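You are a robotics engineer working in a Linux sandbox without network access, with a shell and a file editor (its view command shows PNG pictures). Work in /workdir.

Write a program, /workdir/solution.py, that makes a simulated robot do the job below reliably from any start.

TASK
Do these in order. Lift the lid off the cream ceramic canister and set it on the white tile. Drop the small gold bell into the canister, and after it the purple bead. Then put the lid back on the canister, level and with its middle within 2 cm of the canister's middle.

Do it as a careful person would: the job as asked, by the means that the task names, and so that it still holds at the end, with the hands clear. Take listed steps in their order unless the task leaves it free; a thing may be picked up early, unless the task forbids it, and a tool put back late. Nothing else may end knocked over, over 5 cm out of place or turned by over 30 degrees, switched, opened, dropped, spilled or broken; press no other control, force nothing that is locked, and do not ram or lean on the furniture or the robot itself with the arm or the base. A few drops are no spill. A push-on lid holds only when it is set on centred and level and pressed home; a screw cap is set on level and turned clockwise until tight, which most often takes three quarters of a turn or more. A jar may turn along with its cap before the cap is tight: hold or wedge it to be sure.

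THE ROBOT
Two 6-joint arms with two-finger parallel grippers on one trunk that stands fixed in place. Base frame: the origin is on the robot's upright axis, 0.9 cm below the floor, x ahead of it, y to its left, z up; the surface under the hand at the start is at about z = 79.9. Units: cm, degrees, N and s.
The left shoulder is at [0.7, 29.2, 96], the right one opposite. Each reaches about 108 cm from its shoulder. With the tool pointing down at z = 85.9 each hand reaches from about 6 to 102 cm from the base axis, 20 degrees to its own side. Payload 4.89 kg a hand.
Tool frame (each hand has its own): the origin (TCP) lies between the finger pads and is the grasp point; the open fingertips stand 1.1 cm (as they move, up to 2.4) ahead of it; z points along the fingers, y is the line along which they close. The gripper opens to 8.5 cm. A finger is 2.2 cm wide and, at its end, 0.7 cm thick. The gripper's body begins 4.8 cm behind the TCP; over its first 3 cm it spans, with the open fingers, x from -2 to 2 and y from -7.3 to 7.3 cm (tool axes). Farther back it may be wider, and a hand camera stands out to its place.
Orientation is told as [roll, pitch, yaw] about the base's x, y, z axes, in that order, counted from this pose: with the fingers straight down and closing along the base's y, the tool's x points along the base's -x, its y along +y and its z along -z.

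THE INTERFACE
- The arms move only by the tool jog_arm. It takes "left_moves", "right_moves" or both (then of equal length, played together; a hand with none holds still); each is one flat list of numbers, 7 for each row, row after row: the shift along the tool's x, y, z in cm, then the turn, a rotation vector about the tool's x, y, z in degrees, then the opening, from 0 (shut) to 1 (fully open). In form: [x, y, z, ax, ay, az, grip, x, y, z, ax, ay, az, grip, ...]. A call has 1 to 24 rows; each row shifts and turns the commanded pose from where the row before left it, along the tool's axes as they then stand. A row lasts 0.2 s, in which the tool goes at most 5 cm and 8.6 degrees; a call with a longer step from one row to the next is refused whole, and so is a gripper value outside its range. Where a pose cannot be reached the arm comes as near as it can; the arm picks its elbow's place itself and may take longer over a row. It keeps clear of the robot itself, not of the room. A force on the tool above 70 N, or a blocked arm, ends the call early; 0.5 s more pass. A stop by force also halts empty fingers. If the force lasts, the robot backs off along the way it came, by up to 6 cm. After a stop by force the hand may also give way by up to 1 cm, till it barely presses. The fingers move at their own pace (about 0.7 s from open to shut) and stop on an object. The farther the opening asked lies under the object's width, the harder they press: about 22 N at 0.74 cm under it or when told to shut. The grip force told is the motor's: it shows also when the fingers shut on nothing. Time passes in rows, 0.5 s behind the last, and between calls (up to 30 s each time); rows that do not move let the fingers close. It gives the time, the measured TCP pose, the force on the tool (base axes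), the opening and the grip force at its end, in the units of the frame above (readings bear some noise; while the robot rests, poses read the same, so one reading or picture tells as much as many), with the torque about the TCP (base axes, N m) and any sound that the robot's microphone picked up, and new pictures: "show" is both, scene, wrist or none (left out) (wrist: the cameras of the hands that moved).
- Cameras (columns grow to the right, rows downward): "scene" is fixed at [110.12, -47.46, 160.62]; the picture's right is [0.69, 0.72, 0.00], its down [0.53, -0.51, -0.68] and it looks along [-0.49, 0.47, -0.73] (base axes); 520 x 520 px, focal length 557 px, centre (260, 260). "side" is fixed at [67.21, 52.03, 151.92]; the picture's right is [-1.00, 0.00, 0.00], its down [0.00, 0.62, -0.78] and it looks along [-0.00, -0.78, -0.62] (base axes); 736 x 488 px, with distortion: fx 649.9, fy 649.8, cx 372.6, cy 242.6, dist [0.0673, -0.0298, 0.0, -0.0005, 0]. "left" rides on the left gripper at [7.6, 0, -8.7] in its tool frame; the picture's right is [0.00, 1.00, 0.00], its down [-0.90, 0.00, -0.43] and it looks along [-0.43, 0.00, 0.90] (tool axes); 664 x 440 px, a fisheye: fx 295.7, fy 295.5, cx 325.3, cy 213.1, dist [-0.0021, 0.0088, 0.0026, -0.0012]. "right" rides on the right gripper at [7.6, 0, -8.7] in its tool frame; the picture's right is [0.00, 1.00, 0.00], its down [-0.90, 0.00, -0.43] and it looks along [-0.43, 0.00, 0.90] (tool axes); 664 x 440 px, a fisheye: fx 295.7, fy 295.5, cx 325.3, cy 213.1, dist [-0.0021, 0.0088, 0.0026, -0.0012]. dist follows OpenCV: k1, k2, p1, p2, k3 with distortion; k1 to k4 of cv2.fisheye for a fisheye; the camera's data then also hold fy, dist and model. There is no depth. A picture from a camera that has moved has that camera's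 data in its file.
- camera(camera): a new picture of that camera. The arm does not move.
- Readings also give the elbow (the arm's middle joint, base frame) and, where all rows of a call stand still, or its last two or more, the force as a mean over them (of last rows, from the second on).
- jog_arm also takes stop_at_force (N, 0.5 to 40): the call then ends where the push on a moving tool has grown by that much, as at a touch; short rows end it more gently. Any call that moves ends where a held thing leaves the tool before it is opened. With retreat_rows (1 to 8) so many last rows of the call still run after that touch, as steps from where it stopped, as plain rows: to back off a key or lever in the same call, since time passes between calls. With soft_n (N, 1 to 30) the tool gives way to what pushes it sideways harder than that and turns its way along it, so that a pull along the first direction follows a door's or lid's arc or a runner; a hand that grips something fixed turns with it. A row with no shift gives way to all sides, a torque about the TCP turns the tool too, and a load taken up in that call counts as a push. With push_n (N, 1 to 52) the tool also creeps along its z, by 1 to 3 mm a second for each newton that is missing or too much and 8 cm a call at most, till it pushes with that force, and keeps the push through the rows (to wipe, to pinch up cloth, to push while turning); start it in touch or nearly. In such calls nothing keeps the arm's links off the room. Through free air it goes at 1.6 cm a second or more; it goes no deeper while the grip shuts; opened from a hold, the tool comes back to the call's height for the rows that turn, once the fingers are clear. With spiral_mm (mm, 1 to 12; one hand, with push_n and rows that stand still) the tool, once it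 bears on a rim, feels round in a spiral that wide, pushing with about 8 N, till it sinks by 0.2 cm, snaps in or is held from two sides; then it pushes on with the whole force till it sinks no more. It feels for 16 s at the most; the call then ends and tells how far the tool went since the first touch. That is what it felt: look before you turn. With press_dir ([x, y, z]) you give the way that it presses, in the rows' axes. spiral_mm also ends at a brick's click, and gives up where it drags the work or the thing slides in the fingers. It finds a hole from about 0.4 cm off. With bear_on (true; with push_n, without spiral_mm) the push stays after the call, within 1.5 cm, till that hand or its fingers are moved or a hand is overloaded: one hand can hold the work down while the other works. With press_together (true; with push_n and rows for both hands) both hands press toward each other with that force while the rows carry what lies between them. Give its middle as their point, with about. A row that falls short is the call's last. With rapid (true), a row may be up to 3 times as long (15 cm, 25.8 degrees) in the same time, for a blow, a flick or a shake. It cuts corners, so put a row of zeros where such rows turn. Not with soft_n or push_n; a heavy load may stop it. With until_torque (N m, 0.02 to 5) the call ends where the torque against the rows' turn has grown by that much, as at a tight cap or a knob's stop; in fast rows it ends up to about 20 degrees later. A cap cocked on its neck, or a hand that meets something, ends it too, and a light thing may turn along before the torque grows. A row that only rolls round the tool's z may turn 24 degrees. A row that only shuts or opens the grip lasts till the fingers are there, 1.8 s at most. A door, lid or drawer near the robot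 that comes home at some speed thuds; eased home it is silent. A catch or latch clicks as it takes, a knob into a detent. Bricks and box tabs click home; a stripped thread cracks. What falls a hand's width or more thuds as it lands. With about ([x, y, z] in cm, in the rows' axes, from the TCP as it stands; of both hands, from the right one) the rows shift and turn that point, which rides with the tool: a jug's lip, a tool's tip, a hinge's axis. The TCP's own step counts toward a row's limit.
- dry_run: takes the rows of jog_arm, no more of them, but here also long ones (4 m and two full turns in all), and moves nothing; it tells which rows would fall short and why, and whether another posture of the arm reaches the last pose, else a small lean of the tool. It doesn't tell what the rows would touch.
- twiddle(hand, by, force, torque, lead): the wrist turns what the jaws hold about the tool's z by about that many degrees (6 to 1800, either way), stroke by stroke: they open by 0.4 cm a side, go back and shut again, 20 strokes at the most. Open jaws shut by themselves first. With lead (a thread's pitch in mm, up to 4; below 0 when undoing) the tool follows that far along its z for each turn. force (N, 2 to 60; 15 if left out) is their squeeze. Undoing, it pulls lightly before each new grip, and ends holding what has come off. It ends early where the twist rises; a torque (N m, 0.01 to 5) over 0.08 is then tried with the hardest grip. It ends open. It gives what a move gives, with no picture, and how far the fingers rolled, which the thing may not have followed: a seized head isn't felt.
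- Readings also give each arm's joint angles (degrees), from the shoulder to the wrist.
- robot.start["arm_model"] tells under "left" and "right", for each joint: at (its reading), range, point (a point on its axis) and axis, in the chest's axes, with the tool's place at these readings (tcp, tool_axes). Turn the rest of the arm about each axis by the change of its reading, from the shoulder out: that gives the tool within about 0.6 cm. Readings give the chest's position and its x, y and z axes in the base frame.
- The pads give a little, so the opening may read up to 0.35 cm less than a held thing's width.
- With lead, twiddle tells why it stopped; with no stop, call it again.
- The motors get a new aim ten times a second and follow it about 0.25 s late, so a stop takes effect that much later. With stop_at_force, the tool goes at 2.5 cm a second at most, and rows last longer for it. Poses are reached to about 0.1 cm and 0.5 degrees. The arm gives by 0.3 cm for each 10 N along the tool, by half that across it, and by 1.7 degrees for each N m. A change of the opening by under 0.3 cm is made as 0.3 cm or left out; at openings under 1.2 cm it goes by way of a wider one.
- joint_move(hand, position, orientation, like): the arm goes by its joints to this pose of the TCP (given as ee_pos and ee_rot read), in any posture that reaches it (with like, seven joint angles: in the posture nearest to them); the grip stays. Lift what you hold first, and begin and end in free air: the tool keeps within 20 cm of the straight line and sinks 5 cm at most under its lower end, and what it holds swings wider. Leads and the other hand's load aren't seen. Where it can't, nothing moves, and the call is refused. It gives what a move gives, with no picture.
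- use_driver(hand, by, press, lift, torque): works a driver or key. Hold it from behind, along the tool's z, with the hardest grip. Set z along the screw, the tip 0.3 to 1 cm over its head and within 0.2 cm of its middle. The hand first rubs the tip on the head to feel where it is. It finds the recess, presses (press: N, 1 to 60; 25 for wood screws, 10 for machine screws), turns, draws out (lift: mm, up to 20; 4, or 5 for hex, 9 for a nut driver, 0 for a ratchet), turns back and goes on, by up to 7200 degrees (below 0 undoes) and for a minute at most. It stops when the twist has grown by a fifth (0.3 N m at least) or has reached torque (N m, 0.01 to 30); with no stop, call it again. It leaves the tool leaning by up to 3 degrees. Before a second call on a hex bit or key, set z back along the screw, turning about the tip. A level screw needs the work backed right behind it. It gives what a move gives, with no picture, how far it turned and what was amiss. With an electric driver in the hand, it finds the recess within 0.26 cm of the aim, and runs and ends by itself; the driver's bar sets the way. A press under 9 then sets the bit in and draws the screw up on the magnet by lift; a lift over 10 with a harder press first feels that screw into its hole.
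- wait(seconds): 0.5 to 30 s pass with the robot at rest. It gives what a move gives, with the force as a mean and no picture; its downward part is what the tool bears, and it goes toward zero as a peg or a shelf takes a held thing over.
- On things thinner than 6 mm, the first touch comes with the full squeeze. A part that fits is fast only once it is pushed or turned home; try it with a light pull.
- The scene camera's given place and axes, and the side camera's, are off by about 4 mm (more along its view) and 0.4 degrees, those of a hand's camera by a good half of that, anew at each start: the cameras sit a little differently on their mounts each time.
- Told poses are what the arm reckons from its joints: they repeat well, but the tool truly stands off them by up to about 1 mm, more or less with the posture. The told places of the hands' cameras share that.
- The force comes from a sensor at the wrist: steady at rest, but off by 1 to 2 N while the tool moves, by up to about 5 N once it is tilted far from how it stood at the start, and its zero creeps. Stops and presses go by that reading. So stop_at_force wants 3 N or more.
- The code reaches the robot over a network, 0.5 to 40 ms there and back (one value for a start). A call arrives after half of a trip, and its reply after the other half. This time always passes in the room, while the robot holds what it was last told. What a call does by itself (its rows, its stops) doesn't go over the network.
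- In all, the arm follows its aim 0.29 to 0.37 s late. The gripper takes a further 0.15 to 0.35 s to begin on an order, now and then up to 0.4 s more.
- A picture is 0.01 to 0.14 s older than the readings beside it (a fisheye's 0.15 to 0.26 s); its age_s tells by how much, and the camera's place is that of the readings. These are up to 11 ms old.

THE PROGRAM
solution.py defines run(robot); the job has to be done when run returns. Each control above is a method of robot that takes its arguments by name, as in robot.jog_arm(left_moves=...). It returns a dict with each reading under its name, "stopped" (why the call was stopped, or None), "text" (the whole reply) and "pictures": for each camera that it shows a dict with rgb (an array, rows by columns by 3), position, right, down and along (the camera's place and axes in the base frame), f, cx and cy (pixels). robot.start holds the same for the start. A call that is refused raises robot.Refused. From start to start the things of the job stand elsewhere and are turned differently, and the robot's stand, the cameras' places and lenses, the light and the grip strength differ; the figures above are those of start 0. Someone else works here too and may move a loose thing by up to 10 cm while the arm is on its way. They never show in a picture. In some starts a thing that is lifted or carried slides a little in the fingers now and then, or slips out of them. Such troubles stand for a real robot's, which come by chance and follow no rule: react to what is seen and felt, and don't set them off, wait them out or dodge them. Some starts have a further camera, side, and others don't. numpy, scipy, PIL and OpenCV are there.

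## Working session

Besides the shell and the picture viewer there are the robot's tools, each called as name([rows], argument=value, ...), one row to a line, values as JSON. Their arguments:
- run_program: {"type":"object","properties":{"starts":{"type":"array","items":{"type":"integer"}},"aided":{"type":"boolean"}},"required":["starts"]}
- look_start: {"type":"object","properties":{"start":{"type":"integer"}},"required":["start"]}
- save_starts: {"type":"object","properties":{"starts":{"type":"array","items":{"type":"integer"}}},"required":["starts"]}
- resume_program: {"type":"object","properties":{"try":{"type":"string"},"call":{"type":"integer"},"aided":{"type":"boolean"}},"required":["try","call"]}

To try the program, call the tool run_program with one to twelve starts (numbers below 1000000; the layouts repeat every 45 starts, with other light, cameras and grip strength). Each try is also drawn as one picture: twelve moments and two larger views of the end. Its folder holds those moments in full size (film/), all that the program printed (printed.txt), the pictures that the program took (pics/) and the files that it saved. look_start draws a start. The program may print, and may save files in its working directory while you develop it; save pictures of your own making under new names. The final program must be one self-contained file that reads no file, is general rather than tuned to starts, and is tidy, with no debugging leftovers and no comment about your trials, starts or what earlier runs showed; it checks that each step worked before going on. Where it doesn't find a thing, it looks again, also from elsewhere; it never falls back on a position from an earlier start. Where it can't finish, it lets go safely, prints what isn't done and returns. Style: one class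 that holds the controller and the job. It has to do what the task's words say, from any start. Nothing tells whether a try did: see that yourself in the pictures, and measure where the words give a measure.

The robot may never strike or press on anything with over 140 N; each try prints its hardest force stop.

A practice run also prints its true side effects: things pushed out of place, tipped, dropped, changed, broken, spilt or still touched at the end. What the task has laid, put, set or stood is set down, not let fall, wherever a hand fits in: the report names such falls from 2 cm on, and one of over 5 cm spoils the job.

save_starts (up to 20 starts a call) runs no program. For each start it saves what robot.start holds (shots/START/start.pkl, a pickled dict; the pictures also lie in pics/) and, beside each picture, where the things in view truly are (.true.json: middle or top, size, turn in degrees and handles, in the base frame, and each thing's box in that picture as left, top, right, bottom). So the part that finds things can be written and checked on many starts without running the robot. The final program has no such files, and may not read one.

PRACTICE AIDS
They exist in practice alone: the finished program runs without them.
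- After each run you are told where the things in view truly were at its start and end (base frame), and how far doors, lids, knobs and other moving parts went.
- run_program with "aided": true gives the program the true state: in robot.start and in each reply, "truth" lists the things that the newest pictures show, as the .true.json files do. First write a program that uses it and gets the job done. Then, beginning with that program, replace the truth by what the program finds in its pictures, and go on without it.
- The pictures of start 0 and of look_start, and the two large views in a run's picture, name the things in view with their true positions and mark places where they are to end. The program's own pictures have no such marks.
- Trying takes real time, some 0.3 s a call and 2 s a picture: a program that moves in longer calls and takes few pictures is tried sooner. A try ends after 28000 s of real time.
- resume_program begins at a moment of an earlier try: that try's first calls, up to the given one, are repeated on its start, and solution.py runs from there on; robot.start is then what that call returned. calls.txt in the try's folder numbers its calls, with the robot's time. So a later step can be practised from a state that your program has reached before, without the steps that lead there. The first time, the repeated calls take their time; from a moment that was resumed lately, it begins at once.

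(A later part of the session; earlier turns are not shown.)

View /workdir/dev/m1.png

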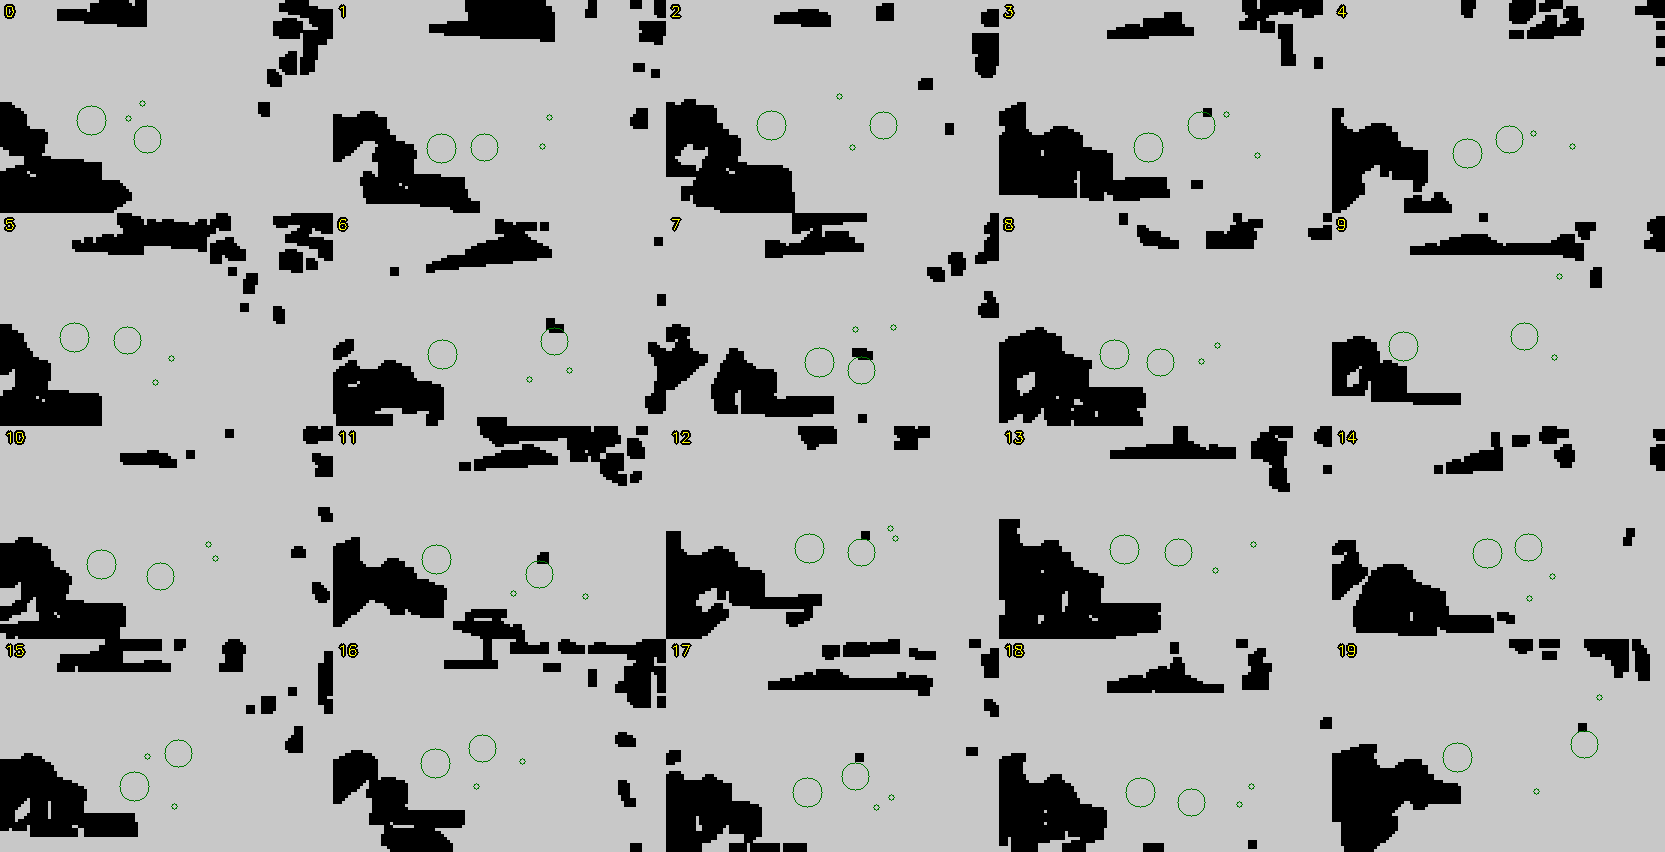

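```bash
cd /workdir && wc dev/job.py && sed -n 1,420p dev/job.py
```

```text
 1042  5949 53433 dev/job.py
"""Open the canister, drop in the bell and then the bead, and close it again.

Lengths are in cm and angles in degrees, in the base frame unless said otherwise.
A pose is [x, y, z, heading, tilt]: the TCP, the compass direction of the side that
bears the hand camera, and how far the fingers lean that way. The jaws always close
along a level line. Leaning outward adds reach and lets the camera look straight down.
"""
import cv2
import numpy as np
from scipy import ndimage
from scipy.optimize import least_squares
from scipy.spatial.transform import Rotation

HANDS = ("left", "right")
UP = np.array([0.0, 0.0, 1.0, 0.0, 0.0])

# The things. The lid's heights count from its foot, the plug that sits in the rim.
RIM_RADIUS, RIM_HEIGHT, WALL = 4.6, 10.0, 0.45
LID_RADIUS, LID_PLUG, LID_EDGE, LID_DOME = 4.65, 0.5, 1.4, 2.0
KNOB_RADIUS, KNOB_MIDDLE = 1.1, 3.05
DOME_SLOPE = 0.5            # what fingers that close on the knob must rise to clear the dome
TILE_HALF, TILE_HEIGHT = 5.0, 0.6
BALL_RADIUS = 0.95
BALL_MIDDLE = {"bell": 0.95, "bead": 0.8}
LID_FOOT = {"tile": TILE_HEIGHT, "canister": RIM_HEIGHT - LID_PLUG}
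HELD_WIDTH = {"lid": (1.2, 2.7), "bell": (0.8, 2.4), "bead": (0.8, 2.4), "canister": (0.15, 1.3)}
CLUTTER_HEIGHT = 17.0       # allowed for whatever else stands about

# The hand.
FULL_WIDTH, PAD_HALF, PAD_LENGTH, PAD_THICKNESS = 8.5, 1.1, 3.75, 0.75
PAD_BEVEL = 0.12
PAD_GAP = 0.12              # left under the fingertips when they close
CAMERA_PLACE = np.array([7.6, 0.0, -8.7])
KNOB_OPENING, WALL_OPENING, BALL_OPENINGS = 4.2, 2.6, (3.9, 3.0)
OVER_RIM, OVER_LID = 15.0, 18.5     # heights of the TCP at which the fingers pass over them

# The space in front of the robot that is searched.
AREA_MIDDLE, AREA_HALF = (80.0, 0.0), (35.0, 55.0)
TABLE_HEIGHTS = np.arange(76.0, 83.1, 1.0)

# The least evidence that one close picture has to give for a thing.
SEEN = {"canister": 0.55, "lid": 0.5, "tile": 0.5, "bell": 0.35, "bead": 0.35}
EASY_PICK = 3.5             # the most that a handy, roomy way to a ball costs
ATTEMPTS = 6


class CanisterJob:
    """Controller and job. A step that goes wrong raises RuntimeError and is tried anew."""

    def __init__(self, robot):
        self.robot = robot
        self.reading = robot.start
        self.arms = {hand: self.measure_arm(hand) for hand in HANDS}
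        self.opening = {hand: FULL_WIDTH for hand in HANDS}
        self.mount_error = {hand: np.zeros(3) for hand in HANDS}
        self.cameras = list(robot.start["pictures"])
        self.table = TABLE_HEIGHTS.max()        # height of the table top, until it is measured
        self.at = {}                            # where each thing was last seen (x, y)
        self.lid_foot = LID_FOOT["canister"]    # above the table
        self.tile_yaw = 0.0
        self.trinkets = []                      # small things that the fingers must miss
        self.clutter = None                     # map of the distance to big things
        self.not_at = []                        # (name, place) where a close look was in vain
        self.canister_home = None               # where it stood, while it is set aside
        self.way_out = {}                       # per hand: the pose in free air it came down from
        self.held = {}                          # per hand: (name, pinch pose, pose in free air)
        self.lifted = set()                     # what has been in the fingers

    # ------------------------------------------------------------------ geometry

    @staticmethod
    def direction(heading):
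        """Level unit vectors (x, y, 0)."""
        angle = np.radians(heading)
        return np.stack([np.cos(angle), np.sin(angle), 0 * angle], -1)

    def axes(self, pose):
        """The tool's axes as matrix columns; works on arrays of poses too."""
        ahead, tilt = self.direction(pose[..., 3]), np.radians(pose[..., 4])
        cos, sin = np.cos(tilt)[..., None], np.sin(tilt)[..., None]
        x, z = cos * ahead + sin * UP[:3], sin * ahead - cos * UP[:3]
        return np.stack([x, np.cross(z, x), z], -1)

    @staticmethod
    def fingertip(width):
        """How far the fingertips stand ahead of the TCP: they swing on a linkage."""
        return np.sqrt(5.715 ** 2 - (width / 2 - 0.55) ** 2) - 3.27

    def hand_blocks(self, width):
        """The gripper as tapered blocks: two faces (x0, x1, y0, y1, z) each, in tool axes."""
        y, z = width / 2, self.fingertip(width)
        pad = (-PAD_HALF, PAD_HALF, y, y + PAD_THICKNESS)
        half = np.array([
            [(*pad, z), (*pad, z - PAD_LENGTH)],
            [(-0.8, 0.8, y + 0.7, y + 1.4, z - 0.3), (-1.4, 1.4, y + 0.2, y + 3.1, z - 4.6)],
            [(-2.0, 2.0, y + 0.1, y + 3.1, z - 4.0), (-2.0, 2.0, 0.7, 6.9, -6.8)],
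            [(-2.0, 2.0, 0.7, 6.9, -6.8), (-2.0, 2.0, 0.7, 6.0, -9.3)],
            [(-1.5, 1.5, 0.0, 3.0, -4.8), (-3.0, 3.0, 0.0, 3.0, -8.0)],
            [(-6.0, -3.0, 0.0, 2.2, -7.9), (-6.0, -3.0, 0.0, 2.2, -12.0)]])
        blocks = []
        for front, back in [*half, *(half * [1, 1, -1, -1, 1])]:
            a, b, c = np.mgrid[0:1:3j, 0:1:4j, 0:1:6j].reshape(3, -1)
            x0, x1, y0, y1, depth = (front + c[:, None] * (back - front)).T
            blocks.append(np.stack([x0 + a * (x1 - x0), y0 + b * (y1 - y0), depth], -1))
        return blocks

    def lowest_point(self, tilt, width):
        """How far the lowest corner of the fingers lies under the TCP."""
        tilt = np.radians(tilt)
        return self.fingertip(width) * np.cos(tilt) + PAD_HALF * abs(np.sin(tilt))

    def pinch_pose(self, place, ground, middle, heading, tilt):
        """The pose whose pads close on a ball with its middle that high over the ground."""
        cos, sin = np.cos(np.radians(tilt)), np.sin(np.radians(tilt))
        rise = PAD_GAP + self.lowest_point(tilt, 2 * BALL_RADIUS) - middle
        across = -0.8 * sin
        ahead = (across + rise * sin) / cos
        x, y = place - ahead * self.direction(heading)[:2]
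        return np.array([x, y, ground + middle + rise, heading, tilt])

    def knob_pose(self, place, foot, heading, tilt):
        """The pose that grips the knob of a lid whose foot is that high over the table."""
        dome = self.table + foot + LID_DOME
        return self.pinch_pose(place, dome, KNOB_MIDDLE - LID_DOME, heading, tilt)

    @staticmethod
    def shifted(pose, by):
        return pose + np.pad(by, (0, 5 - len(by)))

    @staticmethod
    def at_height(pose, z):
        return pose + (z - pose[2]) * UP

    # ------------------------------------------------------------------ arm model

    def measure_arm(self, hand):
        """The arm's base and link lengths, from the model that the robot gives."""
        model = self.robot.start["arm_model"][hand]
        point, axis = np.array(model["point"]), np.array(model["axis"])
        return {"base": point[0] + self.robot.start["chest position"],
                "side": np.sign(point[0, 1]),
                "upper": np.linalg.norm(np.cross(point[3] - point[1], axis[1])),
                "fore": np.linalg.norm(np.cross(point[4] - point[3], axis[1])),
                "offset": abs((point[5] - point[0]) @ axis[1]),
                "wrist": abs((point[6] - point[5]) @ axis[5]),
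                "hand": abs((model["tcp"] - point[5]) @ axis[6]),
                "roll": model["range"][6][1]}

    def posture(self, hand, poses):
        """Inverse kinematics: the arm's bearing, spare reach, spare roll and wrist joints."""
        arm, axes = self.arms[hand], self.axes(poses)
        knuckle = poses[..., :3] - arm["hand"] * axes[..., 2]
        dx, dy, _ = np.moveaxis(knuckle - arm["base"], -1, 0)
        bearing = np.arctan2(dy, dx) + arm["side"] * np.arcsin(arm["offset"] / np.hypot(dx, dy))
        leftward = np.stack([-np.sin(bearing), np.cos(bearing), 0 * bearing], -1)
        link = np.cross(axes[..., 2], leftward)
        link /= np.linalg.norm(link, axis=-1, keepdims=True)
        bend = knuckle - arm["wrist"] * link
        wrist = bend + arm["side"] * arm["offset"] * leftward
        roll = np.degrees(np.arccos(np.clip(-(link * axes[..., 0]).sum(-1), -1, 1)))
        return {"bearing": np.degrees(bearing),
                "reach": arm["upper"] + arm["fore"] - np.linalg.norm(wrist - arm["base"], axis=-1),
                "roll": arm["roll"] - roll,
                "joints": np.stack([knuckle, (knuckle + bend) / 2, bend, (bend + wrist) / 2, wrist,
                                    wrist + 0.1 * (arm["base"] - wrist)], -2)}

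    def reaches(self, hand, poses, spare=0.0):
        """Whether the arm gets to all these poses, with some cm of reach to spare."""
        posture = self.posture(hand, np.asarray(poses))
        return np.all(posture["reach"] > 0.3 + spare) and np.all(posture["roll"] > 1 + 3 * spare)

    def off_tile(self, place):
        """How far a place lies outside the tile's edge; below 0 on the tile."""
        sides = self.direction(self.tile_yaw + np.array([0, 90]))[:, :2]
        beyond = abs(sides @ (place - self.at["tile"])) - TILE_HALF
        return np.linalg.norm(np.maximum(beyond, 0)) + min(beyond.max(), 0)

    def obstacles(self, target=None):
        """What a hand that goes for the target must miss, as upright tubes:
        (x, y, radius, half of the wall, top). A radius of 0 makes a solid post."""
        tubes = [(*self.at["canister"], RIM_RADIUS - WALL / 2, WALL / 2 + 0.1, RIM_HEIGHT)]
        if target != "lid":
            knob_top = self.lid_foot + KNOB_MIDDLE + KNOB_RADIUS
            tubes.append((*self.at["lid"], 0, LID_RADIUS, self.lid_foot + LID_DOME))
            tubes.append((*self.at["lid"], 0, KNOB_RADIUS, knob_top))
        if target in BALL_MIDDLE:
            tubes += [(*place, 0, BALL_RADIUS, 2.2) for place in self.trinkets
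                      if np.linalg.norm(place - self.at[target]) > 1.5]
            if self.off_tile(self.at[target]) > 0:
                corners = self.direction(self.tile_yaw + np.arange(45, 360, 90))[:, :2]
                tubes.append((*self.at["tile"], 0, TILE_HALF, TILE_HEIGHT))
                tubes += [(*corner, 0, 1.8, TILE_HEIGHT) for corner in self.at["tile"] + 5 * corners]
        return np.array(tubes) + [0, 0, 0, 0, self.table]

    def body(self, hand, poses, width):
        """Wrist, camera and gripper at these poses as balls: their middles and radii."""
        poses = np.atleast_2d(poses)
        bulk = [(8.2, 0, -10.0, 2.3), (5.0, 0, -11.5, 1.5)]
        bulk += [(0, 0, z, 4.2) for z in (-10.5, -13.5, -16.5, -19.5)]
        balls = np.vstack([bulk, np.pad(np.vstack(self.hand_blocks(width)), ((0, 0), (0, 1)))])
        points = poses[:, None, :3] + balls[:, :3] @ self.axes(poses).transpose(0, 2, 1)
        joints = self.posture(hand, poses)["joints"]
        return (np.concatenate([joints, points], 1),
                np.concatenate([np.full(joints.shape[1], 6.0), balls[:, 3]]))

    def clearance(self, hand, poses, width, tubes):
        """The least distance from the tubes and, but for the fingers, from the table."""
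        points, radii = self.body(hand, poses, width)
        least = (points[..., 2] - radii - self.table)[:, radii > 0].min()
        for x, y, radius, wall, top in tubes:
            aside = abs(np.hypot(points[..., 0] - x, points[..., 1] - y) - radius) - wall
            over = points[..., 2] - top
            gap = np.where((aside > 0) & (over > 0), np.hypot(aside, over), np.maximum(aside, over))
            least = min(least, (gap - radii).min())
        return least

    def crowding(self, hand, poses, width):
        """How many cm the arm lacks of a good distance from the big things that stand about."""
        points, radii = self.body(hand, poses, width)
        cells = np.moveaxis(points[..., :2] - AREA_MIDDLE + AREA_HALF, -1, 0)
        aside = ndimage.map_coordinates(self.clutter, cells, order=1, mode="nearest")
        over = np.maximum(points[..., 2] - self.table - CLUTTER_HEIGHT, 0)
        return max(0.0, 2.0 - (np.hypot(aside, over) - radii).min())

    # ------------------------------------------------------------------ motion

    def tool_frame(self, hand):
        turn = Rotation.from_euler("xyz", self.reading[hand + "_ee_rot"], degrees=True)
        return np.array(self.reading[hand + "_ee_pos"]), turn.as_matrix() * [-1, 1, -1]

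    def pose(self, hand):
        position, axes = self.tool_frame(hand)
        return np.array([*position, np.degrees(np.arctan2(axes[0, 1], -axes[1, 1])),
                         np.degrees(np.arctan2(axes[2, 0], -axes[2, 2]))])

    def width(self, hand):
        return self.reading[hand + "_width"]

    def path(self, hand, corners, step):
        """The poses along straight lines, turning the way that the wrist's range allows."""
        corners = np.array(corners)
        bearing = self.posture(hand, corners)["bearing"]
        corners[:, 3] = bearing + (corners[:, 3] - bearing) % 360
        poses = []
        for a, b in zip(corners, corners[1:]):
            count = max(np.linalg.norm((b - a)[:3]) / step, np.linalg.norm((b - a)[3:]) / 7.5, 1)
            poses.extend(np.linspace(a, b, int(np.ceil(count)) + 1)[1:])
        return np.array(poses)

    def move(self, hand, *corners, step=3.0, **options):
        """Go along straight lines through the poses; False if the arm was stopped on the way."""
        position, axes = self.tool_frame(hand)
        rows = []
        for pose in self.path(hand, [self.pose(hand), *corners], step):
            turn = Rotation.from_matrix(axes.T @ self.axes(pose)).as_rotvec(degrees=True)
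            rows.append([*(pose[:3] - position) @ axes, *turn, self.opening[hand] / FULL_WIDTH])
            position, axes = pose[:3], self.axes(pose)
        for first in range(0, len(rows), 24):
            moves = {hand + "_moves": np.ravel(rows[first:first + 24]).tolist()}
            self.reading = self.robot.jog_arm(**moves, **options)
            if self.reading["stopped"]:
                return False
        return True

    def go(self, hand, *corners, **options):
        """A move that has to arrive, with whatever the hand holds."""
        if not self.reaches(hand, corners):
            raise RuntimeError(f"the place is out of the {hand} arm's reach")
        arrived = self.move(hand, *corners, **options)
        self.check_hold(hand)
        if not arrived or np.linalg.norm((self.pose(hand) - corners[-1])[:3]) > 1.0:
            raise RuntimeError(f"the {hand} arm fell short: {self.reading['stopped']}")

    def grip(self, hand, opening):
        self.opening[hand] = opening
        self.reading = self.robot.jog_arm(**{hand + "_moves": [0] * 6 + [opening / FULL_WIDTH]})

    def holds(self, hand):
        """Whether the fingers stand as wide as what they took hold of."""
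        least, most = HELD_WIDTH[self.held[hand][0]]
        return least < self.width(hand) < most

    def check_hold(self, hand):
        if hand in self.held and not self.holds(hand):
            raise RuntimeError(f"the {self.held[hand][0]} is not in the fingers")

    def take_hold(self, hand, name):
        self.held[hand] = name, self.pose(hand), self.way_out[hand]
        self.lifted.add(name)
        self.grip(hand, 0.0)
        self.check_hold(hand)

    def let_go(self, hand):
        """Ease the grip first, so that the thing settles between the fingers."""
        del self.held[hand]
        self.grip(hand, self.width(hand) + 0.6)
        self.grip(hand, self.width(hand) + 0.8)

    def touch_down(self, hand, pose, above, below, force=4):
        """Feel downward for a touch that is due at the pose; how far over it the touch came."""
        if self.move(hand, pose + above * UP, step=0.5, stop_at_force=force + 2):
            self.move(hand, pose - below * UP, step=0.1, stop_at_force=force)
        self.check_hold(hand)
        if "force" not in (self.reading["stopped"] or ""):
            raise RuntimeError("nothing was felt where a touch was due")
        return self.pose(hand)[2] - pose[2]

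    def rest_pose(self, hand, like):
        """Upright beside the work, with the wrist rolled about as in the given pose."""
        rest = np.array([50.0, 34.0 * self.arms[hand]["side"], self.table + 33.0, 0.0, 0.0])
        roll = np.clip((like[3] - self.posture(hand, like)["bearing"]) % 360, 15, 345)
        rest[3] = self.posture(hand, rest)["bearing"] + roll
        return rest

    def park(self, hand):
        rest = self.rest_pose(hand, self.pose(hand))
        if np.linalg.norm((rest - self.pose(hand))[:3]) > 2.0:
            self.go(hand, rest, step=4.5)

    def travel(self, hand, goal):
        """Cross free air to a pose over the work, with the other arm out of the way."""
        self.park(HANDS[1 - HANDS.index(hand)])
        here = self.pose(hand)
        for route in ([goal],
                      [np.r_[here[:3], goal[3:]], goal],
                      [np.r_[goal[:3], here[3:]], goal],
                      [self.rest_pose(hand, here), self.rest_pose(hand, goal), goal]):
            poses = self.path(hand, [here, *route], 3.0)
            if (self.reaches(hand, poses)
                    and self.clearance(hand, poses, self.width(hand), self.obstacles()) > 1.0):
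                return self.go(hand, *route, step=2.5 if hand in self.held else 4.0)
        raise RuntimeError(f"the {hand} arm has no free way")

    def withdraw(self, hand):
        """Go back up the way the hand came down."""
        if hand in self.way_out:
            self.go(hand, self.way_out[hand], step=2.0)
            del self.way_out[hand]

    # ------------------------------------------------------------------ cameras

    @staticmethod
    def project(picture, points):
        """The pixels (column, row) at which the points show."""
        offset = points - picture["position"]
        x, y, z = (offset @ picture[axis] for axis in ("right", "down", "along"))
        if picture.get("model") == "fisheye":
            aside = np.maximum(np.hypot(x, y), 1e-9)
            angle = np.minimum(np.arctan2(aside, z), 1.5)
            scale = angle * np.polyval([*picture["dist"][::-1], 1], angle ** 2) / aside
            u, v = x * scale, y * scale
        else:
            k1, k2, p1, p2, k3 = picture.get("dist", np.zeros(5))
            a, b = np.clip([x, y] / np.maximum(z, 1e-3), -3, 3)
            r2 = np.minimum(a * a + b * b, 1.0)
            scale = np.polyval([k3, k2, k1, 1], r2)
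            u = a * scale + 2 * p1 * a * b + p2 * (r2 + 2 * a * a)
            v = b * scale + 2 * p2 * a * b + p1 * (r2 + 2 * b * b)
        return np.stack([picture["cx"] + picture["f"] * u,
                         picture["cy"] + picture.get("fy", picture["f"]) * v], -1)

    def sample(self, picture, layer, points):
        """The values of a layer of the picture at a two-dimensional array of points."""
        pixels = self.project(picture, points).astype(np.float32)
        return cv2.remap(layer, pixels, None, cv2.INTER_LINEAR, borderMode=cv2.BORDER_REPLICATE)

    def calibrate(self, hand, picture):
        """Find how far the hand camera sits off its told place, by the fingers' outline."""
        position, axes = self.tool_frame(hand)
        y, z = self.width(hand) / 2, self.fingertip(self.width(hand))
        near, outer = PAD_HALF - PAD_BEVEL, y + PAD_THICKNESS
        outline = np.array([(near, outer, z - 0.9), (near, outer, z), (near, y, z),
                            (-PAD_HALF, y, z), (-PAD_HALF, y, z - PAD_LENGTH)])
        points, normals = [], []
        for side in (1, -1):
            corners = position + (outline * [1, side, 1]) @ axes.T
            for a, b in zip(corners, corners[1:]):
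                normal = side * np.cross(a - picture["position"], b - a)
                points.extend(np.linspace(a, b, 12)[2:-2])
                normals.extend([0.05 * normal / np.linalg.norm(normal)] * 8)
        points, normals = np.array(points), np.array(normals)
        red = picture["rgb"][..., 0].astype(np.float32)
        error = np.zeros(3)
        for spacing, blur in ((0.1, 1.5), (0.02, 0.8)):
            trials = error + spacing * np.mgrid[-9:10, -9:10, -9:10].reshape(3, -1).T
            edge = points - (trials @ axes.T)[:, None]
            layer = cv2.GaussianBlur(red, (0, 0), blur)
            contrast = (self.sample(picture, layer, edge + normals)
                        - self.sample(picture, layer, edge - normals))
            merit = np.tanh(contrast / 60).mean(1) - 0.05 * (trials ** 2).sum(1)
            error = trials[merit.argmax()]
        self.mount_error[hand] = error

    def prepare(self, camera, picture):
        """The picture with its camera's true place and a mask of what the hand leaves clear."""
        picture = dict(picture, rgb=picture["rgb"].astype(np.float32))
        clear = np.zeros(picture["rgb"].shape[:2], np.float32)
        clear[2:-2, 2:-2] = 1
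        if camera in HANDS:
            position, axes = self.tool_frame(camera)
            picture["position"] = picture["position"] + axes @ self.mount_error[camera]
            for block in self.hand_blocks(self.width(camera)):
                pixels = self.project(picture, position + block @ axes.T)
                cv2.fillConvexPoly(clear, cv2.convexHull(pixels.round().astype(np.int32)), 0)
        picture["clear"] = cv2.erode(clear, np.ones((5, 5)))
        return picture

    def look(self, camera):
        return self.prepare(camera, self.robot.camera(camera=camera)["pictures"][camera])

    def look_around(self):
        return [self.look(camera) for camera in self.cameras]

    def overlook(self, hand, place, z):
        """A picture from above a place, or from as near to it as the hand gets."""
        homeward = self.arms[hand]["base"][:2] - place
        for share in np.arange(0, 0.5, 0.04):
            for _, heading, tilt in self.leans(hand, place, 25):
                pose = np.array([*(place + share * homeward), z, heading, tilt])
                if tilt <= 40 and self.reaches(hand, pose, 1.0):
```

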